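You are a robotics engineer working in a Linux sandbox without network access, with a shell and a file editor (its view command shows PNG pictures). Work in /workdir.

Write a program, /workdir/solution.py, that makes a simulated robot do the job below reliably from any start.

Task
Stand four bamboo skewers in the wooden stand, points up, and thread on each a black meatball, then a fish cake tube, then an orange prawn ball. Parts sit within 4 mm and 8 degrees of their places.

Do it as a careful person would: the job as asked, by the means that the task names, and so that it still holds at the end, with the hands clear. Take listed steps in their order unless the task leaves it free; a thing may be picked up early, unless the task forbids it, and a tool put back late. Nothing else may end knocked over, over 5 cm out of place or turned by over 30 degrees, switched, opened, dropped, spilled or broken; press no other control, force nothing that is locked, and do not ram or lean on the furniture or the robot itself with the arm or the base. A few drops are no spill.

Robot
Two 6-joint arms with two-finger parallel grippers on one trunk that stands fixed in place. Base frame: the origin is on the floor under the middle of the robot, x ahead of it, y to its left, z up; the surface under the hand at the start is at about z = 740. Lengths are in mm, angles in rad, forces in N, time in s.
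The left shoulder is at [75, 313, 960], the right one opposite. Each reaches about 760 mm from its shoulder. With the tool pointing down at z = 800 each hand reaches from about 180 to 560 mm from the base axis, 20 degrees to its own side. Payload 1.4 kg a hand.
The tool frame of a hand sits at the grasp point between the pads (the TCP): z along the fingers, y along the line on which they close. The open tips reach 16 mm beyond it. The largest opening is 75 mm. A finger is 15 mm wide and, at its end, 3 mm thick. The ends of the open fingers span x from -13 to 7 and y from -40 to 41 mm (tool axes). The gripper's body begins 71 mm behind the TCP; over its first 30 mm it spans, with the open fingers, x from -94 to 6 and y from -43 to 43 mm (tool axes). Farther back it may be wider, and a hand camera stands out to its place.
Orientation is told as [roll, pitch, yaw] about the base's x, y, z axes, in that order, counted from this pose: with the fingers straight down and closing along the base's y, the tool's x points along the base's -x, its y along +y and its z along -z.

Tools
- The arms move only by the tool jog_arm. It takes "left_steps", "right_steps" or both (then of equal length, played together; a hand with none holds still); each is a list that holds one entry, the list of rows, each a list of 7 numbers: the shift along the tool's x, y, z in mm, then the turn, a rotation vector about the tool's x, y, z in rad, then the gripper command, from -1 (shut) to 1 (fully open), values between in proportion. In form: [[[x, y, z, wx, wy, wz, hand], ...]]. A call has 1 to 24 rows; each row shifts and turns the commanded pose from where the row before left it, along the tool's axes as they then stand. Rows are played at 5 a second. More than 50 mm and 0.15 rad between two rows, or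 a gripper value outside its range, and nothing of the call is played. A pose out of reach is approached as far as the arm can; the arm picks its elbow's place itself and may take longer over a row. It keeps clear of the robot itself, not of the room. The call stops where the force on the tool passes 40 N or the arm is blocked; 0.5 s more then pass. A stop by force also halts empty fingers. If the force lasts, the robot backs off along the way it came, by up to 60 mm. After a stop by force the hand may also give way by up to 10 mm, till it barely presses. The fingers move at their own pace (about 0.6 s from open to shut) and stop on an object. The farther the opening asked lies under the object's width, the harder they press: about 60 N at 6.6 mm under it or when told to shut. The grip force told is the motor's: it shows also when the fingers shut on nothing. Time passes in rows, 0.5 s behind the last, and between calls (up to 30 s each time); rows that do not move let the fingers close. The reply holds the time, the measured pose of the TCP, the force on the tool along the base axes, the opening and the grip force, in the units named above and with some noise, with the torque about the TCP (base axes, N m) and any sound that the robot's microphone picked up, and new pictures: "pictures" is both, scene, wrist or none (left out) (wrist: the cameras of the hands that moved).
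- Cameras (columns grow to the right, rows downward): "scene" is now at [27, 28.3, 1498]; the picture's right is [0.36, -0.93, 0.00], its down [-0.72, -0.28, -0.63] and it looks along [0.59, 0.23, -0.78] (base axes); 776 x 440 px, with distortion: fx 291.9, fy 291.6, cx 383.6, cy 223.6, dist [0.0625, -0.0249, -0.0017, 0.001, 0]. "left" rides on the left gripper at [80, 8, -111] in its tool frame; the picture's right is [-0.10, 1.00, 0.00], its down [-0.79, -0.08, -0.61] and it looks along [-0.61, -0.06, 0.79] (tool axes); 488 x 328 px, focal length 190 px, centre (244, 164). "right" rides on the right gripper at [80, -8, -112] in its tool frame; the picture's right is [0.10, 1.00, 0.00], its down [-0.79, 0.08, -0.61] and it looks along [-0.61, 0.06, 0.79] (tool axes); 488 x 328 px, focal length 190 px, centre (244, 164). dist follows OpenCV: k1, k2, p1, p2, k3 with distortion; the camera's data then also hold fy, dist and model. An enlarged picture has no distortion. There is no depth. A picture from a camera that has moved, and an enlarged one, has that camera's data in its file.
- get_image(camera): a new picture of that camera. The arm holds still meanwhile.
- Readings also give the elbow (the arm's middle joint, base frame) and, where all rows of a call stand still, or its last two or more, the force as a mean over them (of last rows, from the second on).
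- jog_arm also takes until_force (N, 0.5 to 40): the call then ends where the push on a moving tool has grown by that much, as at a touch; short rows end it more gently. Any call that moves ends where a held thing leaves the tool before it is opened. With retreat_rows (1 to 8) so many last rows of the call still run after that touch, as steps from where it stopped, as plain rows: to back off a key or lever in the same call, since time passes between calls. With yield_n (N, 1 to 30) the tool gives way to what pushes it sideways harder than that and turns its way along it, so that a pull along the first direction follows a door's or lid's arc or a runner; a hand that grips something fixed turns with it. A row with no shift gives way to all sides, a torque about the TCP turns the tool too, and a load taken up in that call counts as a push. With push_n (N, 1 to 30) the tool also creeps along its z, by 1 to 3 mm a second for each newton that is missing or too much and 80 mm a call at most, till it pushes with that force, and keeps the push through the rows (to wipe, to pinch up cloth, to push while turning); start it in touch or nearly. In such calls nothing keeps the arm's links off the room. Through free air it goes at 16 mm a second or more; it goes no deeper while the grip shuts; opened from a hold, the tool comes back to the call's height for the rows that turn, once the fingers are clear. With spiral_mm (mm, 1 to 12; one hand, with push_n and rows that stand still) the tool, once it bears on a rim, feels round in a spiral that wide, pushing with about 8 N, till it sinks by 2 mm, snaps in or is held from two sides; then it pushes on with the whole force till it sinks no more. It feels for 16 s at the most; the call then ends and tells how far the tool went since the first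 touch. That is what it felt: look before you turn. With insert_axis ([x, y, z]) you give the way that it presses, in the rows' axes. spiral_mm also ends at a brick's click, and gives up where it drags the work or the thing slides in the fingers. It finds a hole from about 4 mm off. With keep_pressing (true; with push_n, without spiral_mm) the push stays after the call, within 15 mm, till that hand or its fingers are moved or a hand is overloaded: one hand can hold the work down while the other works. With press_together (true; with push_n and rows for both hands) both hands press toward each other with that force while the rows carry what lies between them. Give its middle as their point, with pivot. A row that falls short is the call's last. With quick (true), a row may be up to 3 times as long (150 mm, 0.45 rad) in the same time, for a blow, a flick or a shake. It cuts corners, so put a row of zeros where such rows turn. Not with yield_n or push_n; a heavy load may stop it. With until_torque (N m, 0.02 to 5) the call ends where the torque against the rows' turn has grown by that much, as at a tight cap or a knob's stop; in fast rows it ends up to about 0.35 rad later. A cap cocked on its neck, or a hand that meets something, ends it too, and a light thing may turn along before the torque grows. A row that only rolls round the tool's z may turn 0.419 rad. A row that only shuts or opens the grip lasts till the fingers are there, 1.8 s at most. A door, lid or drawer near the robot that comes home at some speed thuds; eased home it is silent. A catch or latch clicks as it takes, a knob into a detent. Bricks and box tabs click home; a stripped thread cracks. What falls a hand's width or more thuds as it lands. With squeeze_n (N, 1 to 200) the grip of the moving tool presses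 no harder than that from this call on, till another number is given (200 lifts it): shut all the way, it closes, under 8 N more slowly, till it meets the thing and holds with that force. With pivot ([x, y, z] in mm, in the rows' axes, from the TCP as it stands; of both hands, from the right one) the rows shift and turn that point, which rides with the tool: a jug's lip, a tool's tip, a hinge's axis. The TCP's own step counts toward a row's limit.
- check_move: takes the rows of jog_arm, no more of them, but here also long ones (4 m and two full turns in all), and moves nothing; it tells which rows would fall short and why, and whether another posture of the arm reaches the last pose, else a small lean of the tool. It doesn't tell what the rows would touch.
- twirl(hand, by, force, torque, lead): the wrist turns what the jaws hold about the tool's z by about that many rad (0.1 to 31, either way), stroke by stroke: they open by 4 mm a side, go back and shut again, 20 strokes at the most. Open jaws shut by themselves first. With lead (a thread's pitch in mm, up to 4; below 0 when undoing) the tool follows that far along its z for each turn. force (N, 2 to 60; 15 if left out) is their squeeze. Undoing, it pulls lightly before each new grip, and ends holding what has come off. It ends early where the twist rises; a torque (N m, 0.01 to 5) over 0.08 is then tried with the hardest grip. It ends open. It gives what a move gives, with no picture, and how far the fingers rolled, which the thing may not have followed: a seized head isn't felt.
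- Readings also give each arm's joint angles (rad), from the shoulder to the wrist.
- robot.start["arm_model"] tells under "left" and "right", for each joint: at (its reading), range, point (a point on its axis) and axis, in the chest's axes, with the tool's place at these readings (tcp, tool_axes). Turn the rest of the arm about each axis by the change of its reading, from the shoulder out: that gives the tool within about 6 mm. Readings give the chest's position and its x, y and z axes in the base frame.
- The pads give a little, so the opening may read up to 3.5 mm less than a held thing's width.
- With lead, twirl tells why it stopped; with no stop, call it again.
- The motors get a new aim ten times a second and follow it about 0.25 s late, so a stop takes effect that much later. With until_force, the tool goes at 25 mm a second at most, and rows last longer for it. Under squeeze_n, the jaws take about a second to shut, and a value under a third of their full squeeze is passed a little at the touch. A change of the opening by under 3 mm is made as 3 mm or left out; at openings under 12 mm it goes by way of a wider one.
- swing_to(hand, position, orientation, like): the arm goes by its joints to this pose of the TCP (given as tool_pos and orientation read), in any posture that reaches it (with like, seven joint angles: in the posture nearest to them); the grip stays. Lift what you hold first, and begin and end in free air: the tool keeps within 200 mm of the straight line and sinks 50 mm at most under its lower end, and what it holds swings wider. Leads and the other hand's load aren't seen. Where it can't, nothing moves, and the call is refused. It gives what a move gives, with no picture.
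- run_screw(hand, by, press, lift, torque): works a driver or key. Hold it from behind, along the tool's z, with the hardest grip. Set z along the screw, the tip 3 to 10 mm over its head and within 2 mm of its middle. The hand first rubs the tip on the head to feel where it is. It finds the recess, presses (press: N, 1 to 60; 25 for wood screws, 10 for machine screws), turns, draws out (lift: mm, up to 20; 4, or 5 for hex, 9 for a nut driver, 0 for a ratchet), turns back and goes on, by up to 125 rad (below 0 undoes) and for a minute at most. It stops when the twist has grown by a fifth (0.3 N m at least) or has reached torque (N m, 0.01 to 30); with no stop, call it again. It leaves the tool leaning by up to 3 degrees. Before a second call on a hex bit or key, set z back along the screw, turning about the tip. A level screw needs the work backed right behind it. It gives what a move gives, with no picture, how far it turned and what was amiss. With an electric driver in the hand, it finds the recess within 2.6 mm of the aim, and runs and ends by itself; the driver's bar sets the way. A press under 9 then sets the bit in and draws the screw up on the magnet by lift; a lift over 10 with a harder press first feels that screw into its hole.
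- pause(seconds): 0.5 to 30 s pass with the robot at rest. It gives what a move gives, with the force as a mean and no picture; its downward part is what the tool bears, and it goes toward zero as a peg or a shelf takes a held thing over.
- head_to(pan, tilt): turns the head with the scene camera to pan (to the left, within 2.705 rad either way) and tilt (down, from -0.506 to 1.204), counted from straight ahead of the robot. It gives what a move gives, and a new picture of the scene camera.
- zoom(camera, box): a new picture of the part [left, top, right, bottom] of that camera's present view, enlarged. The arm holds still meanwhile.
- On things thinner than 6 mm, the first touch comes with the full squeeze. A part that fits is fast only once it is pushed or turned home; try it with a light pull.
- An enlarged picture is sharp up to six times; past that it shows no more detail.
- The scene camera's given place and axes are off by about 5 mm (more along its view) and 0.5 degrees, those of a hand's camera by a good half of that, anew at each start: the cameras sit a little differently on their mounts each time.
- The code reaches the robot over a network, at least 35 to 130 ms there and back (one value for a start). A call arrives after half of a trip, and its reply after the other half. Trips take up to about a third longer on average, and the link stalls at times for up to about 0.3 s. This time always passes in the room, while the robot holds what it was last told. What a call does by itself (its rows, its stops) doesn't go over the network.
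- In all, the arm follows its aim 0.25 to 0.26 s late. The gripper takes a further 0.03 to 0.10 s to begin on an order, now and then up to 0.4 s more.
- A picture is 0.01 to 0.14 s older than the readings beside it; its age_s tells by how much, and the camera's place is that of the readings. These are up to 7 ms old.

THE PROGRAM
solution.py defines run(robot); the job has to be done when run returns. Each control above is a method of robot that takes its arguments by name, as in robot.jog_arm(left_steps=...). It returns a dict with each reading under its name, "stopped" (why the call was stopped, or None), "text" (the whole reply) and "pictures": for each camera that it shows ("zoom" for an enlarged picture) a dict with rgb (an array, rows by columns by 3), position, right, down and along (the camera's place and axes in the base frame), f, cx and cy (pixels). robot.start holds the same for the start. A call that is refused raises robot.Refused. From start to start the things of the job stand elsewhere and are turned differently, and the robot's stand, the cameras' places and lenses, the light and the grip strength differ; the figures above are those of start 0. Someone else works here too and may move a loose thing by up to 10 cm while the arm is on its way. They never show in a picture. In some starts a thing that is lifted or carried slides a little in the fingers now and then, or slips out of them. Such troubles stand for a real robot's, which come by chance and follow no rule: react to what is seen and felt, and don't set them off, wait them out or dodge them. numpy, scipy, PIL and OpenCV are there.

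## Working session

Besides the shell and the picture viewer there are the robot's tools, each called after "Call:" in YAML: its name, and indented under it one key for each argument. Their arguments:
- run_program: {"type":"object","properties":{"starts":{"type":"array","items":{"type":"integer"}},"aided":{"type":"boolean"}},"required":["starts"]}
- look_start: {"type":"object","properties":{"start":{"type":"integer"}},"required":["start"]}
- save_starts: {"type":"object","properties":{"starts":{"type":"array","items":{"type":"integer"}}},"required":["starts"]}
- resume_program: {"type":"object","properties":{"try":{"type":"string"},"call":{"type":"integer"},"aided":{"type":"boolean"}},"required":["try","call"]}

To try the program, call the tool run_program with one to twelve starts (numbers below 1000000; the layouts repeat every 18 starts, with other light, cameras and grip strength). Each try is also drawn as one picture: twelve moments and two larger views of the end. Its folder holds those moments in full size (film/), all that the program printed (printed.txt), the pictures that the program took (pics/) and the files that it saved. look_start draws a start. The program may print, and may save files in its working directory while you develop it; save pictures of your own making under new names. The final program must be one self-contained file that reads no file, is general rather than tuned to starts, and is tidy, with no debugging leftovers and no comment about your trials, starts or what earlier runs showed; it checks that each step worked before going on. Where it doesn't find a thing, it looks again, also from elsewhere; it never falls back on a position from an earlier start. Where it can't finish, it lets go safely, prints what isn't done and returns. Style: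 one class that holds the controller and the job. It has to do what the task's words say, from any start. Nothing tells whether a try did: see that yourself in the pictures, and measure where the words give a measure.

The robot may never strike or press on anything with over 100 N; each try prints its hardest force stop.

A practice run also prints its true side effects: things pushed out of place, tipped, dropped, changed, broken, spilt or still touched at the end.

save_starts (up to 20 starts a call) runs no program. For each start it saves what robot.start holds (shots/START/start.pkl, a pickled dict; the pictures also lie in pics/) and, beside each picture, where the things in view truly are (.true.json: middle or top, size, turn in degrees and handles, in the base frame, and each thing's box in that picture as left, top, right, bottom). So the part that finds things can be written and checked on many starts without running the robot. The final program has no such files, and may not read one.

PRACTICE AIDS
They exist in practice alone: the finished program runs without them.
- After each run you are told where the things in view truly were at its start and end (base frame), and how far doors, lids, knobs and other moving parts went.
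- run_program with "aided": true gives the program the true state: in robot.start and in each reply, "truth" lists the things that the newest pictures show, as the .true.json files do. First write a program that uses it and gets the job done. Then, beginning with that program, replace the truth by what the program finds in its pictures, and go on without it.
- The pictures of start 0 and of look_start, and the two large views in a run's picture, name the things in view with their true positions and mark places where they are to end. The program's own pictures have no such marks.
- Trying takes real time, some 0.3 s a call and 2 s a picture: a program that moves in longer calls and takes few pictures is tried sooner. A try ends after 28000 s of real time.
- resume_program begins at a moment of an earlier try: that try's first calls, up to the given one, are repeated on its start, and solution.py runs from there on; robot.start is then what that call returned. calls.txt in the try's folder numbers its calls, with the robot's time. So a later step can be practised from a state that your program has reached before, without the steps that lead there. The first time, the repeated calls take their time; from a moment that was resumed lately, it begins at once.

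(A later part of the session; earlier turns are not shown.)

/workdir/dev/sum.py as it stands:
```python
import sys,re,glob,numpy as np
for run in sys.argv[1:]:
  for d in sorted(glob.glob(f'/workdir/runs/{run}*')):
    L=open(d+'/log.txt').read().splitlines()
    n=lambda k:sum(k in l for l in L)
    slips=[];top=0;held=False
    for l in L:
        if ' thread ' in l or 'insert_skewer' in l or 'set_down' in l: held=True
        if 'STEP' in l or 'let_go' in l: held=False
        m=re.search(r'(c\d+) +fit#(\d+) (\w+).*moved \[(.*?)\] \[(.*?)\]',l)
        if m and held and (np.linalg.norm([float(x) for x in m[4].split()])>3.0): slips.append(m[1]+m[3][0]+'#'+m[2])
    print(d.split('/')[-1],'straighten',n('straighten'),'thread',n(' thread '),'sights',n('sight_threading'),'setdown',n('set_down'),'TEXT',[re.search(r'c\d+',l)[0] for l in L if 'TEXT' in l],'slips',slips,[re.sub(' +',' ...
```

Call:
run_program:
  starts: [26,28,29,30,31,32]
  aided: true

```text
start 26: the program ran to its end; ended at 795 s after 708 calls; force stops 0; side effects: none; picture: runs/028_start26/film.png
truly, at the start (base frame, mm): bamboo skewer middle [662.0, -120.0, 834.0], turned -90.0 degrees; pierced meatball middle [347.0, 117.0, 752.0], turned -167.0 degrees; fish cake tube middle [624.0, 14.0, 763.0], turned 52.0 degrees; pierced prawn ball middle [430.0, -91.0, 762.0], turned -138.0 degrees; bamboo skewer middle [662.0, -160.0, 834.0], turned -90.0 degrees; pierced meatball middle [434.0, 220.0, 762.0], turned -23.0 degrees; fish cake tube middle [556.0, 335.0, 763.0], turned -136.0 degrees; pierced prawn ball middle [488.0, -124.0, 762.0], turned 109.0 degrees; bamboo skewer middle [662.0, -200.0, 834.0], turned -90.0 degrees; pierced meatball middle [495.0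, 311.0, 762.0], turned -164.0 degrees; fish cake tube middle [699.0, 206.0, 763.0], turned 104.0 degrees; pierced prawn ball middle [349.0, -160.0, 752.0], turned 164.0 degrees; bamboo skewer middle [662.0, -240.0, 834.0], turned -90.0 degrees; pierced meatball middle [393.0, 315.0, 762.0], turned -114.0 degrees; pierced prawn ball middle [534.0, -186.0, 762.0], turned -40.0 degrees; skewer stand middle [477.0, 60.0, 769.0], turned -90.0 degrees
truly, at the end (base frame, mm): bamboo skewer middle [477.0, -15.0, 836.0], turned -90.0 degrees; pierced meatball middle [476.0, -16.0, 824.0], turned -125.0 degrees; fish cake tube middle [477.0, -13.0, 849.0], turned 94.0 degrees; pierced prawn ball middle [477.0, 134.0, 875.0], turned -77.0 degrees; bamboo skewer middle [477.0, 35.0, 836.0], turned -91.0 degrees; pierced meatball middle [477.0, 35.0, 824.0], turned -8.0 degrees; fish cake tube middle [477.0, 135.0, 849.0], turned -166.0 degrees; pierced prawn ball middle [476.0, 34.0, 875.0], turned 102.0 degrees; bamboo skewer middle [477.0, 85.0, 836.0], turned -91.0 degrees; pierced meatball middle [477.0, 134.0, 824.0], turned 172.0 degrees; fish cake tube middle [479.0, 34.0, 849.0], turned 99.0 degrees; pierced prawn ball middle [477.0, -15.0, 875.0], turned 158.0 degrees; bamboo skewer middle [477.0, 135.0, 836.0], turned -90.0 degrees; pierced meatball middle [477.0, 85.0, 824.0], turned -119.0 degrees; fish cake tube middle [478.0, 85.0, 849.0], turned 84.0 degrees; pierced prawn ball middle [476.0, 85.0, 875.0], turned 13.0 degrees
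Looking again, as the fish cake tube is no longer where it was seen.
WORST 2.3 mm 2 deg clock 795 calls 707 pics 340 cpu 44

start 28: the program ran to its end; ended at 908 s after 779 calls; force stops 0; side effects: none; picture: runs/028_start28/film.png
truly, at the start (base frame, mm): bamboo skewer middle [662.0, -120.0, 834.0], turned -90.0 degrees; pierced meatball middle [369.0, 306.0, 752.0], turned -48.0 degrees; fish cake tube middle [639.0, 79.0, 763.0], turned -84.0 degrees; pierced prawn ball middle [398.0, -34.0, 762.0], turned 3.0 degrees; bamboo skewer middle [662.0, -160.0, 834.0], turned -90.0 degrees; pierced meatball middle [461.0, 340.0, 762.0], turned -148.0 degrees; fish cake tube middle [568.0, 313.0, 763.0], turned 143.0 degrees; pierced prawn ball middle [399.0, 61.0, 762.0], turned 22.0 degrees; bamboo skewer middle [662.0, -200.0, 834.0], turned -90.0 degrees; pierced meatball middle [342.0, 155.0, 753.0], turned 58.0 degrees; fish cake tube middle [682.0, 77.0, 763.0], turned 1.0 degrees; pierced prawn ball middle [364.0, -163.0, 752.0], turned -132.0 degrees; bamboo skewer middle [662.0, -240.0, 834.0], turned -90.0 degrees; pierced meatball middle [493.0, 208.0, 762.0], turned 75.0 degrees; fish cake tube middle [676.0, 374.0, 763.0], turned 132.0 degrees; pierced prawn ball middle [439.0, -169.0, 762.0], turned -25.0 degrees
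truly, at the end (base frame, mm): bamboo skewer middle [477.0, -15.0, 836.0], turned -92.0 degrees; pierced meatball middle [477.0, 135.0, 824.0], turned -71.0 degrees; fish cake tube middle [477.0, 36.0, 849.0], turned -32.0 degrees; pierced prawn ball middle [477.0, 35.0, 875.0], turned -9.0 degrees; bamboo skewer middle [477.0, 35.0, 836.0], turned -90.0 degrees; pierced meatball middle [476.0, 85.0, 824.0], turned -157.0 degrees; fish cake tube middle [477.0, 136.0, 849.0], turned 122.0 degrees; pierced prawn ball middle [476.0, 135.0, 875.0], turned 24.0 degrees; bamboo skewer middle [477.0, 84.0, 836.0], turned -89.0 degrees; pierced meatball middle [477.0, 35.0, 824.0], turned -139.0 degrees; fish cake tube middle [478.0, -13.0, 849.0], turned 35.0 degrees; pierced prawn ball middle [477.0, 85.0, 875.0], turned -136.0 degrees; bamboo skewer middle [477.0, 135.0, 836.0], turned -89.0 degrees; pierced meatball middle [477.0, -16.0, 824.0], turned 147.0 degrees; fish cake tube middle [477.0, 85.0, 849.0], turned 121.0 degrees; pierced prawn ball middle [477.0, -14.0, 875.0], turned -9.0 degrees
WORST 2.3 mm 0 deg clock 908 calls 778 pics 375 cpu 65

start 29: the program ran to its end; ended at 908 s after 808 calls; force stops 0; side effects: none; picture: runs/028_start29/film.png
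truly, at the start (base frame, mm): bamboo skewer middle [662.0, -120.0, 834.0], turned -90.0 degrees; pierced meatball middle [360.0, 290.0, 752.0], turned -128.0 degrees; fish cake tube middle [616.0, -4.0, 763.0], turned -124.0 degrees; pierced prawn ball middle [364.0, -8.0, 752.0], turned -100.0 degrees; bamboo skewer middle [662.0, -160.0, 834.0], turned -90.0 degrees; pierced meatball middle [393.0, 184.0, 762.0], turned -70.0 degrees; fish cake tube middle [570.0, 310.0, 763.0], turned 18.0 degrees; pierced prawn ball middle [379.0, -64.0, 752.0], turned 159.0 degrees; bamboo skewer middle [662.0, -200.0, 834.0], turned -90.0 degrees; pierced meatball middle [329.0, 235.0, 753.0], turned 160.0 degrees; fish cake tube middle [613.0, 61.0, 763.0], turned -17.0 degrees; pierced prawn ball middle [349.0, -138.0, 752.0], turned 160.0 degrees; bamboo skewer middle [662.0, -240.0, 834.0], turned -90.0 degrees; pierced meatball middle [539.0, 360.0, 762.0], turned 156.0 degrees; fish cake tube middle [700.0, 352.0, 763.0], turned -106.0 degrees; pierced prawn ball middle [515.0, -225.0, 762.0], turned 122.0 degrees
truly, at the end (base frame, mm): bamboo skewer middle [477.0, -15.0, 836.0], turned -91.0 degrees; pierced meatball middle [477.0, 85.0, 824.0], turned -59.0 degrees; fish cake tube middle [477.0, 35.0, 849.0], turned -141.0 degrees; pierced prawn ball middle [477.0, 85.0, 875.0], turned -93.0 degrees; bamboo skewer middle [477.0, 35.0, 836.0], turned -90.0 degrees; pierced meatball middle [477.0, 135.0, 824.0], turned -97.0 degrees; fish cake tube middle [477.0, 135.0, 849.0], turned -17.0 degrees; pierced prawn ball middle [477.0, 134.0, 875.0], turned -116.0 degrees; bamboo skewer middle [476.0, 85.0, 836.0], turned -90.0 degrees; pierced meatball middle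 [477.0, 35.0, 824.0], turned -107.0 degrees; fish cake tube middle [477.0, 84.0, 849.0], turned 33.0 degrees; pierced prawn ball middle [476.0, -14.0, 875.0], turned 165.0 degrees; bamboo skewer middle [476.0, 135.0, 836.0], turned -90.0 degrees; pierced meatball middle [477.0, -14.0, 824.0], turned 160.0 degrees; fish cake tube middle [477.0, -15.0, 849.0], turned -103.0 degrees; pierced prawn ball middle [477.0, 35.0, 875.0], turned 126.0 degrees
WORST 1.4 mm 0 deg clock 908 calls 807 pics 385 cpu 64

start 30: the program ran to its end; ended at 869 s after 733 calls; force stops 0; side effects: none; picture: runs/028_start30/film.png
truly, at the start (base frame, mm): bamboo skewer middle [662.0, -120.0, 834.0], turned -90.0 degrees; pierced meatball middle [479.0, 369.0, 762.0], turned -42.0 degrees; fish cake tube middle [575.0, 272.0, 763.0], turned 170.0 degrees; pierced prawn ball middle [431.0, -143.0, 762.0], turned 70.0 degrees; bamboo skewer middle [662.0, -160.0, 834.0], turned -90.0 degrees; pierced meatball middle [346.0, 322.0, 752.0], turned -155.0 degrees; fish cake tube middle [575.0, 314.0, 763.0], turned 18.0 degrees; pierced prawn ball middle [511.0, -89.0, 762.0], turned -49.0 degrees; bamboo skewer middle [662.0, -200.0, 834.0], turned -90.0 degrees; pierced meatball middle [340.0, 74.0, 753.0], turned 67.0 degrees; fish cake tube middle [646.0, 6.0, 763.0], turned 97.0 degrees; pierced prawn ball middle [358.0, -193.0, 753.0], turned -139.0 degrees; bamboo skewer middle [662.0, -240.0, 834.0], turned -90.0 degrees; pierced meatball middle [338.0, 133.0, 752.0], turned -39.0 degrees; fish cake tube middle [655.0, 401.0, 763.0], turned -23.0 degrees; pierced prawn ball middle [352.0, -102.0, 752.0], turned 72.0 degrees
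truly, at the end (base frame, mm): bamboo skewer middle [477.0, -15.0, 836.0], turned -93.0 degrees; pierced meatball middle [477.0, 34.0, 824.0], turned -49.0 degrees; fish cake tube middle [477.0, 85.0, 849.0], turned 173.0 degrees; pierced prawn ball middle [477.0, 35.0, 875.0], turned 62.0 degrees; bamboo skewer middle [477.0, 35.0, 836.0], turned -90.0 degrees; pierced meatball middle [477.0, -15.0, 824.0], turned 176.0 degrees; fish cake tube middle [476.0, 133.0, 849.0], turned 23.0 degrees; pierced prawn ball middle [476.0, -16.0, 875.0], turned -76.0 degrees; bamboo skewer middle [477.0, 85.0, 836.0], turned -90.0 degrees; pierced meatball middle [477.0, 86.0, 824.0], turned 130.0 degrees; fish cake tube middle [478.0, -14.0, 849.0], turned 143.0 degrees; pierced prawn ball middle [478.0, 134.0, 875.0], turned -49.0 degrees; bamboo skewer middle [477.0, 134.0, 836.0], turned -90.0 degrees; pierced meatball middle [477.0, 134.0, 824.0], turned -29.0 degrees; fish cake tube middle [480.0, 35.0, 849.0], turned -45.0 degrees; pierced prawn ball middle [476.0, 84.0, 875.0], turned 56.0 degrees
WORST 3.0 mm 1 deg clock 868 calls 732 pics 358 cpu 57

start 31: the program ran to its end; ended at 772 s after 676 calls; force stops 0; side effects: none; picture: runs/028_start31/film.png
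truly, at the start (base frame, mm): bamboo skewer middle [662.0, -70.0, 834.0], turned -90.0 degrees; pierced meatball middle [365.0, 252.0, 752.0], turned 169.0 degrees; fish cake tube middle [619.0, 228.0, 763.0], turned 95.0 degrees; pierced prawn ball middle [349.0, 52.0, 752.0], turned -75.0 degrees; bamboo skewer middle [662.0, -110.0, 834.0], turned -90.0 degrees; pierced meatball middle [395.0, 349.0, 762.0], turned -63.0 degrees; pierced prawn ball middle [526.0, -119.0, 762.0], turned 117.0 degrees; bamboo skewer middle [662.0, -150.0, 834.0], turned -90.0 degrees; pierced meatball middle [408.0, 401.0, 762.0], turned 125.0 degrees; fish cake tube middle [689.0, 194.0, 763.0], turned 172.0 degrees; pierced prawn ball middle [487.0, -48.0, 762.0], turned 15.0 degrees; bamboo skewer middle [662.0, -190.0, 834.0], turned -90.0 degrees; pierced meatball middle [374.0, 149.0, 752.0], turned -14.0 degrees; pierced prawn ball middle [375.0, -15.0, 752.0], turned 179.0 degrees; skewer stand middle [477.0, 110.0, 769.0], turned -90.0 degrees; white work board middle [552.0, 110.0, 763.0], turned -90.0 degrees
truly, at the end (base frame, mm): bamboo skewer middle [477.0, 35.0, 836.0], turned -90.0 degrees; pierced meatball middle [477.0, 86.0, 824.0], turned 103.0 degrees; fish cake tube middle [479.0, 135.0, 849.0], turned 95.0 degrees; pierced prawn ball middle [478.0, 184.0, 875.0], turned -50.0 degrees; bamboo skewer middle [477.0, 85.0, 836.0], turned -90.0 degrees; pierced meatball middle [478.0, 135.0, 824.0], turned -70.0 degrees; fish cake tube middle [478.0, 185.0, 849.0], turned -167.0 degrees; pierced prawn ball middle [477.0, 85.0, 875.0], turned 114.0 degrees; bamboo skewer middle [477.0, 135.0, 836.0], turned -90.0 degrees; pierced meatball middle [478.0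, 185.0, 824.0], turned 91.0 degrees; fish cake tube middle [479.0, 34.0, 849.0], turned -177.0 degrees; pierced prawn ball middle [477.0, 135.0, 875.0], turned -4.0 degrees; bamboo skewer middle [478.0, 185.0, 836.0], turned -90.0 degrees; pierced meatball middle [477.0, 35.0, 824.0], turned -9.0 degrees; fish cake tube middle [478.0, 85.0, 849.0], turned -128.0 degrees; pierced prawn ball middle [477.0, 36.0, 875.0], turned -138.0 degrees
WORST 2.3 mm 2 deg clock 772 calls 675 pics 322 cpu 40

start 32: the program ran to its end; ended at 1051 s after 894 calls; force stops 0; side effects: none; picture: runs/028_start32/film.png
truly, at the start (base frame, mm): bamboo skewer middle [662.0, -220.0, 834.0], turned -90.0 degrees; pierced meatball middle [459.0, 302.0, 762.0], turned 23.0 degrees; fish cake tube middle [633.0, 127.0, 763.0], turned 175.0 degrees; pierced prawn ball middle [400.0, -75.0, 762.0], turned -85.0 degrees; bamboo skewer middle [662.0, -260.0, 834.0], turned -90.0 degrees; pierced meatball middle [349.0, 5.0, 752.0], turned -31.0 degrees; fish cake tube middle [563.0, 211.0, 763.0], turned -141.0 degrees; pierced prawn ball middle [379.0, -159.0, 753.0], turned -101.0 degrees; bamboo skewer middle [662.0, -300.0, 834.0], turned -90.0 degrees; pierced meatball middle [379.0, 74.0, 752.0], turned 126.0 degrees; fish cake tube middle [567.0, -98.0, 763.0], turned 132.0 degrees; pierced prawn ball middle [335.0, -244.0, 753.0], turned 139.0 degrees; bamboo skewer middle [662.0, -340.0, 834.0], turned -90.0 degrees; pierced meatball middle [352.0, 166.0, 752.0], turned -77.0 degrees; fish cake tube middle [699.0, 230.0, 763.0], turned 31.0 degrees; pierced prawn ball middle [351.0, -91.0, 752.0], turned 12.0 degrees
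truly, at the end (base frame, mm): bamboo skewer middle [477.0, -114.0, 836.0], turned -94.0 degrees; pierced meatball middle [477.0, 35.0, 824.0], turned -11.0 degrees; fish cake tube middle [477.0, -65.0, 849.0], turned -176.0 degrees; pierced prawn ball middle [477.0, -14.0, 875.0], turned -97.0 degrees; bamboo skewer middle [477.0, -65.0, 836.0], turned -91.0 degrees; pierced meatball middle [477.0, -115.0, 824.0], turned -54.0 degrees; fish cake tube middle [477.0, 35.0, 849.0], turned -165.0 degrees; pierced prawn ball middle [477.0, -115.0, 875.0], turned 76.0 degrees; bamboo skewer middle [477.0, -15.0, 836.0], turned -90.0 degrees; pierced meatball middle [478.0, -15.0, 824.0], turned 124.0 degrees; fish cake tube middle [477.0, -14.0, 849.0], turned 179.0 degrees; pierced prawn ball middle [477.0, 35.0, 875.0], turned 94.0 degrees; bamboo skewer middle [477.0, 36.0, 836.0], turned -90.0 degrees; pierced meatball middle [478.0, -65.0, 824.0], turned -44.0 degrees; fish cake tube middle [478.0, -115.0, 849.0], turned 27.0 degrees; pierced prawn ball middle [477.0, -65.0, 875.0], turned -35.0 degrees
WORST 1.1 mm 0 deg clock 1051 calls 893 pics 445 cpu 121
```

```bash
cd /workdir && ls && wc -l src/*.py && python3 dev/sum.py 028
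```

```text
__pycache__
dev
main.py
pics
runs
shots
solution.py
src
start0
survey.py
   61 src/00_head.py
   51 src/01_const.py
  271 src/10_geom.py
  267 src/20_arm.py
  145 src/25_plan.py
  266 src/30_see.py
   92 src/40_things.py
  134 src/45_survey.py
  103 src/50_ready.py
  349 src/60_handle.py
  108 src/70_job.py
 1847 total
028_start26 straighten 0 thread 12 sights 24 setdown 0 TEXT [] slips ['c76s#25', 'c119s#38', 'c151s#49', 'c201s#66'] [' 501.4 c453 RAISE the fish cake tube is no longer where it was seen']
028_start28 straighten 0 thread 12 sights 25 setdown 2 TEXT [] slips ['c171s#55', 'c204s#66'] []
028_start29 straighten 0 thread 12 sights 25 setdown 3 TEXT ['c109', 'c330'] slips ['c193s#60', 'c225s#71'] []
028_start30 straighten 0 thread 12 sights 24 setdown 2 TEXT [] slips ['c191s#60', 'c224s#71'] []
028_start31 straighten 0 thread 12 sights 25 setdown 0 TEXT [] slips [] []
028_start32 straighten 0 thread 12 sights 26 setdown 3 TEXT ['c444'] slips ['c286s#78', 'c321s#91', 'c355s#104', 'c378s#110'] []
```

```bash
cd /workdir && cat src/00_head.py src/01_const.py src/10_geom.py src/20_arm.py
```

```text
"""Stand four skewers in the wooden stand and thread a meatball, a tube and a prawn ball on each.

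Lengths are in mm and angles in rad; poses are 4 x 4 matrices in the base frame.
The arm's readings are several degrees off, so every hand picture is matched to the edges of
the stand, holder and board, and a Kalman filter learns each arm's errors from the matches.
"""
from functools import partial
from itertools import product
from types import SimpleNamespace as Record

import cv2
import numpy as np
from scipy.ndimage import map_coordinates, maximum_filter1d
from scipy.spatial.distance import cdist
from scipy.spatial.transform import Rotation

DEG = np.pi / 180
UP = np.array([0.0, 0.0, 1.0])
TOOL_DOWN = np.diag([-1.0, 1.0, -1.0])
JOINTS = [0, 1, 3, 4, 5, 6]

# The kit. Boxes are (low corner, high corner) about their own middle, with z over the floor.
TABLE_Z = 740.0
BOARD_Z = 750.0
STAND = np.array([[-44.9, -115.0, 751.9], [44.9, 115.0, 787.5]])
LABEL = np.array([[-37.15, -50.25, 788.15], [-18.85, 50.25, 788.15]])
HOLDER = np.array([[-14.0, -79.8, 750.3], [14.0, 79.8, 785.7]])
BOARD = np.array([[-159.0, -359.0, TABLE_Z], [158.6, 359.0, 749.7]])
BOARD_FROM_HOLDER = np.array([-110.0, 240.2, 0.0])
STAND_SLOTS = (75.0, 25.0, -25.0, -75.0)
HOLDER_SLOTS = (-59.8, -19.8, 20.2, 60.2)
CARD = np.array([[180.0, -260.0, TABLE_Z], [300.0, 260.0, 1080.0]])

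# A skewer, along its z from the foot: a flat paddle that is wide along y, then the round shaft.
# Round bodies are rows of (radius, z); hues are the ranges of what the function hues gives.
# The fingers come at a thing with its opening, and hold a piece of food at the width of its grip.
HOLDER_FLOOR = 760.0
STAND_FLOOR = 762.0
PADDLE = np.array([[-2.0, -5.5, 0.0], [2.0, 5.5, 50.0]])
TIP = np.array([0.0, 0.0, 148.0])
SKEWER = Record(name="skewer", body=[(2, 50), (2, 140), (0.6, 148)], opening=16.0,
                hues=[(-0.01, 0.16), (0.08, 0.45)])

# The food in the order of threading; its hole runs along z. It is let go of at one height on the
# skewer (release) and slides to another (seat).
# tint holds the ranges of the median hues and of the median brightness against the surroundings.
FOOD_OPENING = 39.0
BALL = [(13.25 * np.sin(a), 13.25 * np.cos(a)) for a in np.linspace(20, 160, 15) * DEG]
MEATBALL = Record(name="meatball", body=BALL, radius=13.25, half=12.5, seat=62.0, release=89.5,
                  opening=FOOD_OPENING, grip=24.5,
                  hues=[(-0.06, 0.06), (-0.08, 0.08)], tint=[(-0.05, 0.06), (-0.06, 0.07), (0.0, 0.55)])
TUBE = Record(name="fish cake tube", body=[(9.3, 13), (10.8, 11), (10.8, -11), (9.3, -13)],
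              radius=10.8, half=13.0, seat=87.5, release=89.5, opening=FOOD_OPENING, grip=20.0,
              hues=[(-0.02, 0.3), (0.02, 0.4)], tint=[(0.02, 0.13), (0.035, 0.16), (0.35, 1.5)])
PRAWN = Record(name="prawn ball", body=BALL, radius=13.25, half=12.5, seat=113.0, release=114.5,
               opening=FOOD_OPENING, grip=25.8,
               hues=[(0.1, 0.45), (0.12, 0.7)], tint=[(0.15, 0.4), (0.18, 0.6), (0.25, 1.5)])
FOOD = (MEATBALL, TUBE, PRAWN)
TUBE_BORE = 5.0
HOLE_PLAY = 1.3

# The arms.
FULL_OPENING = 75.0
FULL_SQUEEZE = 200.0
SKEWER_SQUEEZE = 15.0
LEAST_STROKE = 3.0
LEAST_HOLD = 0.4
TRUNK = np.array([[-300.0, -420.0, 0.0], [178.0, 420.0, 865.0]])
CLEARANCES = (16.0, 14.0, 10.0, 6.0)
STRAIGHT_ELBOW = 0.24
WRIST = np.array([-45.0, 0.0, -185.0])
WRIST_REACH = 600.0
JOINT_LAG = np.array([0.007, 0.021, 0.013, 0.014, 0.007, 0.009])
LINK_WEIGHTS = np.array([13.7, 9.8, 4.4, 3.9, 6.9])
SLACK = np.array([0.14, 0.05, 0.02, 0.02, 0.1, 0.07]) * DEG
PLAY_WIDTH = 0.003

# An arm's errors, six of each: joint offsets, sag per N m, gear slack, the shoulder's pose,
# what is left at the present place, and the camera's mount.
LOCAL = slice(24, 30)
ERROR_MEAN = np.r_[np.zeros(12), -SLACK, np.zeros(18)]
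ERROR_SPREAD = np.r_[np.array([1.2, 1.2, 1.2, 2.2, 2.5, 4.0]) * DEG,
                     np.array([0.01, 0.08, 0.1, 0.4, 1.2, 0.3]) * DEG,
                     np.full(6, 0.04 * DEG),
                     8, 8, 8, np.array([0.7, 1.3, 0.7]) * DEG,
                     0.45, 0.45, 0.4, np.full(3, 0.08 * DEG),
                     3, 3, 3, np.full(3, 0.35 * DEG)]

SCENE_SPREAD = np.r_[5, 5, 8, np.full(3, 0.5 * DEG)]
MOUNT_SPREAD = np.r_[4, 4, 4, np.full(3, 0.3 * DEG)]

# The hand in its tool frame. A finger is told by rows of z, front x, back x and thickness.
FINGER = np.array([[15.5, -6, 5, 2.4], [-12, -31, 6, 6.5], [-32, -50, 7, 14.5], [-43, -62, 7.5, 19],
                   [-52, -90, 8, 23], [-66, -94, 8, 24]])
FINGERTIP = np.array([4.3, 1.6, 14.9])
PALM = np.array([[-94.0, -46.0, -92.0], [8.0, 46.0, -63.0]])
GRASP = np.array([-1.0, 0.0, 7.5])
PROFILE_STEP = 0.1
MAP_STEP = 2.0
TABLE_MAP = ((-400, 190), (-640, 640))
DIRECTIONS = np.array([[np.sqrt(1 - z * z) * np.cos(2.39996 * k), np.sqrt(1 - z * z) * np.sin(2.39996 * k), z]
                       for k, z in enumerate((np.arange(3000) + 0.5) / 3000)])

# Rows of swing and tilt (degrees), distance from the stand's middle, and height.
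CALIBRATION_POSES = ((0, 15, 110, 960), (0, 40, 130, 900), (-20, 25, 90, 900), (25, 30, 90, 890),
                     (0, 48, 70, 880), (0, 10, 100, 870))
THREADING_TILTS = np.arange(15, 61, 5) * DEG
ALL_TILTS = np.arange(-30, 56, 5) * DEG
SKEWER_GRIP = np.array([0.0, 0.0, 88.0])
MOST_LEAN = 1.0 * DEG
LEAN_PIVOT = np.array([0.0, 0.0, 12.0])
LEAN_SPREAD = np.diag([0.6, 0.6, 0.8, 2 * DEG, 2 * DEG, 1 * DEG])

def unit(v):
    v = np.asarray(v, float)
    return v / np.maximum(np.linalg.norm(v, axis=-1, keepdims=True), 1e-12)


def turn(vector):
    return Rotation.from_rotvec(vector).as_matrix()


def turn_vector(axes):
    return Rotation.from_matrix(axes).as_rotvec()


def turn_onto(a, b):
    """The least rotation that takes the unit vector a to b."""
    normal = np.cross(a, b)
    return turn(unit(normal) * np.arctan2(np.linalg.norm(normal), np.dot(a, b)))


def pose(position=(0, 0, 0), axes=None):
    axes = np.eye(3) if axes is None else np.asarray(axes)
    matrix = np.tile(np.eye(4), np.broadcast_shapes(np.shape(position)[:-1], axes.shape[:-2]) + (1, 1))
    matrix[..., :3, 3], matrix[..., :3, :3] = position, axes
    return matrix


def inverse(matrix):
    return np.linalg.inv(matrix)


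def carry(matrix, points):
    """Points carried by a pose, or by each of many."""
    points = np.asarray(points, float)
    origin = matrix[..., None, :3, 3] if points.ndim > 1 else matrix[..., :3, 3]
    return points @ np.swapaxes(matrix[..., :3, :3], -1, -2) + origin


def shifted(matrix, shift):
    return pose(matrix[..., :3, 3] + shift, matrix[..., :3, :3])


def nudged(matrix, step):
    """The pose shifted by step[:3] and turned about its own origin by step[3:]."""
    return pose(matrix[..., :3, 3] + step[..., :3], turn(step[..., 3:6]) @ matrix[..., :3, :3])


def difference(to, origin):
    """The step that nudges origin to the other pose."""
    spin = turn_vector(to[..., :3, :3] @ np.swapaxes(origin[..., :3, :3], -1, -2))
    return np.concatenate([to[..., :3, 3] - origin[..., :3, 3], spin], -1)


def pose_gap(a, b):
    """How far poses are apart, with a turn counted by the way that it takes the wrist."""
    shape = np.broadcast_shapes(a.shape, b.shape)
    step = difference(*(np.broadcast_to(matrix, shape).reshape(-1, 4, 4) for matrix in (a, b)))
    return np.linalg.norm(step * [1, 1, 1, 200, 200, 200], axis=-1).reshape(shape[:-2])


def flat_pose(x, y, yaw):
    return pose((x, y, 0), turn(UP * yaw))


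def tool_axes(heading, tilt):
    """Axes of a tool that leans from straight down by tilt, towards heading; of arrays, by tilt and then heading."""
    lean = turn(np.multiply.outer(tilt, [0, -1, 0])) @ TOOL_DOWN
    return turn(np.multiply.outer(heading, UP)) @ (lean[:, None] if np.ndim(tilt) else lean)


def gripping(point, axes):
    """The pose of a tool with these axes that has the point between its pads."""
    return pose(point - axes @ GRASP, axes)


def bearing(vector):
    return np.arctan2(vector[..., 1], vector[..., 0])


def angle_between(a, b):
    return np.arccos(np.clip(np.sum(unit(a) * unit(b), -1), -1, 1))


def between(start, end, step):
    """Poses on the straight way from one pose to another, at most step mm apart."""
    way = difference(end, start)
    count = int(max(np.linalg.norm(way[:3]), 280 * np.linalg.norm(way[3:])) / step) + 1
    return nudged(start, np.outer(np.arange(1, count + 1) / count, way))


def spheres(points, radius):
    points = np.reshape(points, (-1, 3))
    return np.c_[points, np.broadcast_to(radius, len(points))]


def corners(box):
    return np.array([[box[i, 0], box[j, 1], box[k, 2]] for i in (0, 1) for j in (0, 1) for k in (0, 1)])


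def box_distance(box, points):
    outside = np.maximum(box[0] - points, points - box[1])
    return np.linalg.norm(np.maximum(outside, 0), axis=-1) + np.minimum(outside.max(-1), 0)


def spaced(a, b, step):
    count = max(2, int(np.linalg.norm(np.subtract(b, a)) / step))
    return a + np.subtract(b, a) * (np.arange(count)[:, None] + 0.5) / count


def with_pose(view, matrix):
    return Record(**{**vars(view), "pose": matrix})


def project(view, points):
    local = (np.asarray(points, float) - view.pose[:3, 3]) @ view.pose[:3, :3]
    depth = np.maximum(local[..., 2:], 1e-3)
    return view.centre + view.f * local[..., :2] / depth


def rays(view, pixels):
    flat = (np.asarray(pixels, float) - view.centre) / view.f
    return unit(np.concatenate([flat, np.ones_like(flat[..., :1])], -1) @ view.pose[:3, :3].T)


def at_height(view, pixels, z):
    ray = rays(view, pixels)
    return view.pose[:3, 3] + ray * (z - view.pose[2, 3]) / ray[..., 2:]


def in_picture(view, pixels, margin=2.0):
    size = np.array(view.rgb.shape[1::-1])
    return np.all((pixels > margin) & (pixels < size - margin), -1)


def sample(image, pixels):
    where = [pixels[..., 1] - 0.5, pixels[..., 0] - 0.5]
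    if image.ndim == 2:
        return map_coordinates(image, where, order=1, mode="nearest")
    return np.stack([sample(image[..., k], pixels) for k in range(image.shape[2])], -1)


def blurred(image, sigma):
    return cv2.GaussianBlur(np.asarray(image, np.float32), (0, 0), sigma)


def hues(rgb):
    """How much redder than green, and how much greener than blue, a colour is."""
    red, green, blue = np.moveaxis(rgb + 3.0, -1, 0)
    return (red - green) / (red + green), (green - blue) / (green + blue)


def peak(strength, offsets, width):
    """Place and height of the strongest peak in each row; a peak at a row's end has height 0."""
    best = strength.argmax(1)
    height = strength.max(1)
    weight = np.maximum(strength - 0.6 * height[:, None], 0) * (np.abs(offsets - offsets[best, None]) < width)
    place = (weight * offsets).sum(1) / (weight.sum(1) + 1e-9)
    return place, height * (best > 0) * (best < len(offsets) - 1)


def find_steps(image, pixels, normals, reach, half=0.5):
    """The strongest rise of the image (or change of a colour image) along each normal."""
    offsets = np.arange(-reach, reach + half / 4, half / 2)
    across = np.arange(-reach - half, reach + half * 1.25, half / 2)[:len(offsets) + 4]
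    profile = sample(image, pixels[:, None] + normals[:, None] * across[:, None])
    rise = profile[:, 4:] - profile[:, :-4]
    place, height = peak(np.linalg.norm(rise, axis=-1) if rise.ndim == 3 else rise, offsets, 3.2 * half)
    return pixels + normals * place[:, None], height


def picture_normals(view, points, directions, outward):
    """Pixels of points on edges, and the edges' normals in the picture on the outward side."""
    pixels = project(view, points)
    along = unit(project(view, points + 0.2 * directions) - pixels)
    normals = along[:, ::-1] * [-1, 1]
    side = np.sum((project(view, points + 0.2 * outward) - pixels) * normals, -1)
    return pixels, normals * np.where(side < 0, -1, 1)[:, None]


def box_outline(box, eye, step):
    """Points, directions and outward vectors along the edges that bound a box seen from eye."""
    points, directions, outward = [], [], []
    for axis in range(3):
        a, b = [k for k in range(3) if k != axis]
        if box[1, axis] <= box[0, axis]:
            continue
        for i in (0, 1):
            for j in (0, 1):
                if ((eye[a] - box[i, a]) * (2 * i - 1) > 0) == ((eye[b] - box[j, b]) * (2 * j - 1) > 0):
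                    continue
                ends, out = box.copy(), np.zeros(3)
                ends[:, a], ends[:, b] = box[i, a], box[j, b]
                out[a], out[b] = 2 * i - 1, 2 * j - 1
                line = spaced(ends[0], ends[1], step)
                points.append(line)
                directions.append(np.tile(np.eye(3)[axis], (len(line), 1)))
                outward.append(np.tile(out, (len(line), 1)))
    return np.vstack(points), np.vstack(directions), np.vstack(outward)


def rim_outline(box, sides, step):
    """The same along chosen sides (near, right, far, left) of a box's top."""
    loop = [[box[i, 0], box[j, 1], box[1, 2]] for i, j in ((0, 1), (0, 0), (1, 0), (1, 1), (0, 1))]
    lines = [(spaced(np.array(loop[k]), loop[k + 1], step), unit(np.subtract(loop[k + 1], loop[k]))) for k in sides]
    directions = np.vstack([np.tile(direction, (len(line), 1)) for line, direction in lines])
    return np.vstack([line for line, _ in lines]), directions, np.cross(directions, UP)


def hidden_by_box(box, place, eye, points):
    """Which points lie behind the box at that place, seen from eye."""
    origin = carry(inverse(place), eye)
    ray = carry(inverse(place), points) - origin
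    ray = np.where(np.abs(ray) < 1e-9, 1e-9, ray)
    crossings = np.array([(corner - origin) / ray for corner in box])
    enter, leave = crossings.min(0).max(-1), crossings.max(0).min(-1)
    return (enter < leave) & (enter < 1) & (leave > 0)


def hidden_by_spheres(balls, eye, points):
    """Which points have one of the spheres between them and the eye."""
    sight = unit(points - eye)
    depth = sight @ (balls[:, :3] - eye).T
    aside = np.sum((balls[:, :3] - eye) ** 2, 1) - depth ** 2
    nearer = depth < np.linalg.norm(points - eye, axis=1, keepdims=True) + balls[:, 3] / 2
    return np.any((aside < balls[:, 3] ** 2) & (depth > 0) & nearer, 1)


def revolved(body):
    angles = np.arange(40) * np.pi / 20
    return np.array([[radius * np.cos(a), radius * np.sin(a), z] for radius, z in body for a in angles])


def silhouette(vertices, eye, step):
    """Points along the outline of a convex body seen from eye, and outward vectors across the sight."""
    frame = turn_onto(UP, unit(vertices.mean(0) - eye))
    local = (vertices - eye) @ frame
    loop = vertices[cv2.convexHull((100 * local[:, :2] / local[:, 2:]).astype(np.float32), returnPoints=False)[:, 0]]
    sides = np.roll(loop, -1, 0) - loop
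    outward = unit(np.cross(sides, loop - eye))
    outward *= np.sign(np.sum(outward * (loop - vertices.mean(0)), 1, keepdims=True))
    ends = np.cumsum(np.linalg.norm(np.cross(sides, unit(loop - eye)), axis=1))
< truncated lines 354-361 >
...p(hues(rgb), kind.hues))
    return np.clip(1 - outside / 0.04, 0, 1)


def robust_fit(residuals, spread, scale):
    """Gauss-Newton with outliers weighted down; returns the parameters and their covariance.

    residuals(x) gives errors in standard deviations; spread is a square root of the prior
    covariance of x, whose prior mean is 0.
    """
    size = spread.shape[1]
    z = np.zeros(size)
    for _ in range(6):
        errors = residuals(spread @ z)
        slope = np.stack([residuals(spread @ (z + 0.01 * e)) - errors for e in np.eye(size)], 1) / 0.01
        weight = 1 / (1 + (errors / scale) ** 2)
        normal = slope.T @ (slope * weight[:, None]) + np.eye(size)
        step = np.linalg.solve(normal, slope.T @ (weight * errors) + z)
        z -= step
        if np.abs(slope @ step).max(initial=0) < 0.02 * np.min(scale):
            break
    return spread @ z, spread @ np.linalg.inv(normal) @ spread.T


class SkewerJob:
    """The controller and the job. A step that doesn't work raises RuntimeError."""

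    # ------------------------------------------------------------------ arms and their errors

    def __init__(self, robot):
        self.robot = robot
        self.reply = robot.start
        self.random = np.random.default_rng(0)
        self.arms = [self.describe_arm("left", 1), self.describe_arm("right", -1)]
        self.left, self.right = self.arms
        self.stand = self.holder = self.board = self.scene_fix = None
        self.parts, self.skewers, self.clutter = [], [], np.zeros((0, 4))
        self.busy, self.surveyed = self.right, False

    def describe_arm(self, name, side):
        start = self.robot.start
        model = start["arm_model"][name]
        chest = pose(start["chest position"], np.transpose(start["chest axes"]))
        arm = Record(name=name, side=side, at=np.array(model["at"])[JOINTS], range=np.array(model["range"])[JOINTS],
                     points=carry(chest, np.array(model["point"])[JOINTS]),
                     axes=unit(np.array(model["axis"])[JOINTS] @ chest[:3, :3].T),
                     home=chest @ pose(model["tcp"], turn(turn_vector(np.transpose(model["tool_axes"])))))
        arm.twists = np.zeros((6, 4, 4))
        arm.twists[:, :3, :3] = np.cross(np.eye(3), arm.axes[:, None])
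        arm.twists[:, :3, 3] = np.cross(arm.points, arm.axes)
        arm.q, arm.play = arm.at.copy(), np.zeros(6)
        arm.errors, arm.covariance = ERROR_MEAN.copy(), np.diag(ERROR_SPREAD ** 2)
        arm.lag = np.outer([-1, 1], JOINT_LAG)
        arm.read = arm.command = self.read_pose(arm, start)
        arm.mount = inverse(arm.read) @ self.view_of(start["pictures"][name]).pose
        arm.tool_fix, arm.grip, arm.width, arm.load = np.eye(4), 1.0, FULL_OPENING, None
        arm.calibrated, arm.watch, arm.way_out, arm.aim, arm.shunned = False, None, None, None, []
        arm.aside = pose([250, 470 * side, 1000], tool_axes(28 * DEG * side, 0))
        return arm

    @staticmethod
    def read_pose(arm, reply):
        axes = Rotation.from_euler("xyz", reply[arm.name + "_orientation"]).as_matrix() @ TOOL_DOWN
        return pose(reply[arm.name + "_tool_pos"], axes)

    @staticmethod
    def chain(arm, q):
        """The tool's pose and the joints' points and axes, for one or many sets of joint angles."""
        angle = (q - arm.at)[..., None, None]
        steps = np.eye(4) + np.sin(angle) * arm.twists + (1 - np.cos(angle)) * (arm.twists @ arm.twists)
        frames = [steps[..., 0, :, :]]
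        for joint in range(1, 6):
            frames.append(frames[-1] @ steps[..., joint, :, :])
        frames = np.stack(frames, -3)
        points = (frames[..., :3, :3] @ arm.points[..., None])[..., 0] + frames[..., :3, 3]
        return frames[..., 5, :, :] @ arm.home, points, (frames[..., :3, :3] @ arm.axes[..., None])[..., 0]

    @staticmethod
    def jacobian(point, points, axes):
        return np.swapaxes(np.concatenate([np.cross(axes, point[..., None, :] - points), axes], -1), -1, -2)

    def solve(self, arm, targets, q=None):
        """Joint angles for tool poses, and how far (rad) they stay from a limit or a straight elbow."""
        targets = np.asarray(targets)
        if q is None:
            q = np.tile([0.0, 0.7, 1.3, 0.3, np.pi / 2, 0.0], targets.shape[:-2] + (1,))
            q[..., 0] = bearing(carry(targets, WRIST) - arm.points[0]) * np.sign(arm.axes[0, 2])
        weights = np.array([1, 1, 1, 200, 200, 200.0])
        for _ in range(25):
            tool, points, axes = self.chain(arm, q)
            error = difference(targets, tool) * weights
            if np.abs(error).max() < 0.02:
                break
            slope = self.jacobian(tool[..., :3, 3], points, axes) * weights[:, None]
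            across = np.swapaxes(slope, -1, -2)
            step = np.linalg.solve(across @ slope + 20 * np.eye(6), across @ error[..., None])[..., 0]
            q = q + step * np.minimum(1, 0.4 / np.maximum(np.abs(step).max(-1, keepdims=True), 1e-9))
            q[..., 2] = np.maximum(q[..., 2], STRAIGHT_ELBOW + 0.03)
        margin = np.minimum(q - arm.range[:, 0], arm.range[:, 1] - q).min(-1)
        margin = np.minimum(margin, (q[..., 2] - STRAIGHT_ELBOW) / 2)
        return q, np.where(np.abs(error).max(-1) < 0.5, margin, -1.0)

    def bend(self, arm, q, play, errors):
        """What takes the read pose of the camera at these joint angles to its true pose."""
        offset, sag, slack, base, local, mount = errors.reshape(6, 6)
        tool, points, axes = self.chain(arm, q)
        hand = carry(tool, [-40, 0, -85])[..., None, :]
        masses = np.concatenate([(points[..., 1:3, :] + points[..., 2:4, :]) / 2, points[..., 4:, :], hand], -2)
        borne = np.triu(np.ones((6, 5)), -1) * LINK_WEIGHTS
        levers = borne @ masses - borne.sum(1)[:, None] * points
        torque = np.sum(axes * np.cross(levers, -UP), -1) / 1000
        bent = self.chain(arm, q + offset + sag * torque + slack * play)[0]
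        shoulder = pose(arm.points[0])
        bent = nudged(nudged(shoulder, base) @ inverse(shoulder) @ bent, local)
        return bent @ arm.mount @ nudged(np.eye(4), mount) @ inverse(tool @ arm.mount)

    def tool(self, arm):
        """The true pose of the tool, as well as it is known."""
        return self.bend(arm, arm.q, arm.play, arm.errors) @ arm.read @ arm.tool_fix

    def joints_for(self, arm, target, q=None):
        """The joint readings at which the tool truly has the target pose, and their margin."""
        q, margin = self.solve(arm, target, q)
        for _ in range(2):
            fix = self.bend(arm, q, np.clip(arm.play + (q - arm.q) / PLAY_WIDTH, -1, 1), arm.errors)
            q, margin = self.solve(arm, inverse(fix) @ target @ inverse(arm.tool_fix), q)
        return q, margin

    def take_readings(self, reply):
        self.reply = reply
        for arm in self.arms:
            arm.width = reply[arm.name + "_gripper_width"]
            self.follow(arm, self.read_pose(arm, reply), np.array(reply[arm.name + "_joint angles"])[JOINTS])
            self.carry_load(arm)

    def carry_load(self, arm):
        if arm.load is not None:
            arm.load.pose = self.tool(arm) @ arm.hold

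    def follow(self, arm, read, seed):
        """Take a new read pose; the part of the error that is local fades with the way gone."""
        q = self.solve(arm, read, seed)[0]
        step = difference(read, arm.read)
        keep = np.exp(-(np.linalg.norm(step[:3]) + 200 * np.linalg.norm(step[3:])) / 120)
        fade = np.ones(36)
        fade[LOCAL] = keep
        arm.errors = arm.errors * fade
        arm.covariance = arm.covariance * np.outer(fade, fade) + np.diag((1 - fade ** 2) * ERROR_SPREAD ** 2)
        arm.play = np.clip(arm.play + (q - arm.q) / PLAY_WIDTH, -1, 1)
        arm.q, arm.read = q, read

    # ------------------------------------------------------------------ motion

    def play_rows(self, arm, commands, rest=0, **options):
        """Send the arm through commanded poses. Returns whether it ran to the end."""
        poses, last = [], arm.command
        for command in commands:
            step = difference(command, last)
            count = int(max(np.linalg.norm(step[:3]) / 45, np.linalg.norm(step[3:]) / 0.14)) + 1
            poses += [nudged(last, step * k / count) for k in range(1, count + 1)]
            last = command
        poses += [last] * rest
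        for first in range(0, len(poses), 24):
            rows = []
            for command in poses[first:first + 24]:
                step = inverse(arm.command) @ command
                rows.append([*np.round(step[:3, 3], 4).tolist(), *np.round(turn_vector(step[:3, :3]), 6).tolist(), arm.grip])
                arm.command = command
            self.take_readings(self.robot.jog_arm(**{arm.name + "_steps": [rows]}, **options))
            if self.reply["stopped"]:
                arm.command = arm.read
                return False
            if "out of reach" in self.reply["text"] or np.linalg.norm(arm.read[:3, 3] - arm.command[:3, 3]) > 45:
                self.stay(arm)
                return False
        return True

    def stay(self, arm):
        """Make the place where an arm is its commanded one."""
        position, orientation, like = (self.reply[arm.name + key] for key in ("_tool_pos", "_orientation", "_joint angles"))
        arm.command = arm.read
        self.take_readings(self.robot.swing_to(hand=arm.name, position=position, orientation=orientation, like=like))

    def drive(self, arm, path):
        """Move through joint angles, commanding each joint ahead by what its friction costs."""
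        lead = self.solve(arm, arm.command, arm.q)[0] - arm.q
        last, commands, sense = arm.q, [], np.zeros(6)
        for q in path:
            moving = np.abs(q - last) > 0.0007
            sense = np.where(moving, np.sign(q - last), sense)
            wanted = np.where(sense > 0, arm.lag[1], np.where(sense < 0, arm.lag[0], lead))
            if not commands and np.abs(wanted - lead).max() > 0.008:
                commands.append(last + lead + 0.75 * (wanted - lead))
            last = np.where(moving, q, last)
            commands.append(last + wanted)
        commands = np.clip(commands, arm.range[:, 0] + 0.01, arm.range[:, 1] - 0.01)
        commands[:, 2] = np.maximum(commands[:, 2], STRAIGHT_ELBOW + 0.05)
        offset = arm.command @ inverse(self.chain(arm, arm.q + lead)[0])
        done = self.play_rows(arm, list(offset @ self.chain(arm, commands)[0]), 1)
        if done:
            for joint in np.flatnonzero(sense):
                side = int(sense[joint] > 0)
                surplus = commands[-1, joint] - arm.q[joint] - arm.lag[side, joint]
                arm.lag[side, joint] += 0.35 * np.clip(surplus, -0.012, 0.012)
        return done

    def move(self, arm, path):
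        """Drive along a path, and go on where it is told that the load is gone while the fingers still feel it."""
        for _ in range(3):
            if self.drive(arm, path):
                return
            if "left the tool" not in (self.reply["stopped"] or "") or not self.feels_load(arm):
                break
            path = path[np.linalg.norm(path - arm.q, axis=1).argmin():]
        raise RuntimeError(f"the {arm.name} arm didn't get through ({self.reply['stopped'] or 'it fell short'})")

    def glide(self, arm, target, step=12.0):
        """Move the tool straight to a true pose, step mm a row."""
        arm.aim, path = target, between(self.tool(arm), target, step)
        q, margin = self.joints_for(arm, path, np.tile(arm.q, (len(path), 1)))
        if margin.min() < 0.005:
            raise RuntimeError(f"the {arm.name} hand can't reach {np.round(target[:3, 3])}")
        self.move(arm, q)

    def joint_motions(self, arm, point):
        """How a point of the tool moves with each joint, in columns."""
        return self.jacobian(carry(arm.read, point), *self.chain(arm, arm.q)[1:])[:3]

    def settle(self, arm, point, goal, allowed, way=UP, tries=6):
        """Bring a point of the tool to the goal, within so many mm ahead, sideways and up along the way.

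        As few and as light joints as possible make the steps, since the heavy ones stick and slip.
        Returns whether it got there.
        """
        for attempt in range(tries + 1):
            tool = self.tool(arm)
            side = unit(tool[:3, 1] * [1, 1, 0])
            frame = inverse(np.transpose([np.cross(side, UP), side, way / way[2]]) * allowed)
            error = frame @ (goal - carry(tool, point))
            if np.abs(error).max() <= 1 or attempt == tries:
                return np.abs(error).max() <= 1
            slope = frame @ self.joint_motions(arm, point)
            for joints in ([3], [4], [3, 4], [1], [1, 3, 4], [2, 3, 4], [0, 1, 2, 3]):
                step = np.zeros(6)
                step[joints] = np.linalg.lstsq(slope[:, joints], error, rcond=None)[0]
                if np.abs(error - slope @ step).max() < 0.6 and np.abs(step).max() < 0.025:
                    break
            self.move(arm, [arm.q + step])

    def enter(self, arm, point, goal, depth, allowed):
        """Lower a point of the tool through the goal by the shoulder alone, whose arc is true to a hair.

        Returns whether the point could be lined up for it.
        """
        arc = self.joint_motions(arm, point)[:, 1]
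        if not self.settle(arm, point, goal + 3.5 * arc / arc[2], (allowed, allowed, 1.5), arc):
            return False
        for _ in range(3):
            way_left = carry(self.tool(arm), point)[2] - goal[2] + depth
            if way_left > 0.3 * depth:
                self.move(arm, arm.q - np.outer([0.5, 1], np.eye(6)[1] * min(way_left, depth + 4) / arc[2]))
        return True

    def set_opening(self, arm, opening, squeeze=FULL_SQUEEZE):
        arm.grip = float(np.clip(2 * opening / FULL_OPENING - 1, -1, 1))
        for _ in range(3):
            self.play_rows(arm, [], 1, squeeze_n=squeeze)
            if abs(arm.width - opening) < 1.5 or (arm.width > opening and self.feels_load(arm)):
                break

    def feels_load(self, arm):
        return self.reply[arm.name + "_finger_force"] > LEAST_HOLD

    def grip(self, arm, kind):
        """Close the fingers on a thing of this kind. Returns whether they feel it.

        Soft food is taken with the gripper's least stroke from just outside it. That stroke is made
        in full when less is asked, so the fingers end beyond their aim and press no further.
        """
        if kind is SKEWER:
            self.set_opening(arm, 0.0, SKEWER_SQUEEZE)
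            return self.feels_load(arm) and arm.width > 1.0
        for narrower in (0.0, 0.5, 1.0):
            self.set_opening(arm, kind.grip + LEAST_STROKE - narrower)
            self.set_opening(arm, arm.width - 0.7 * LEAST_STROKE)
            if self.feels_load(arm):
                return True
            self.set_opening(arm, kind.opening)
        return False
```

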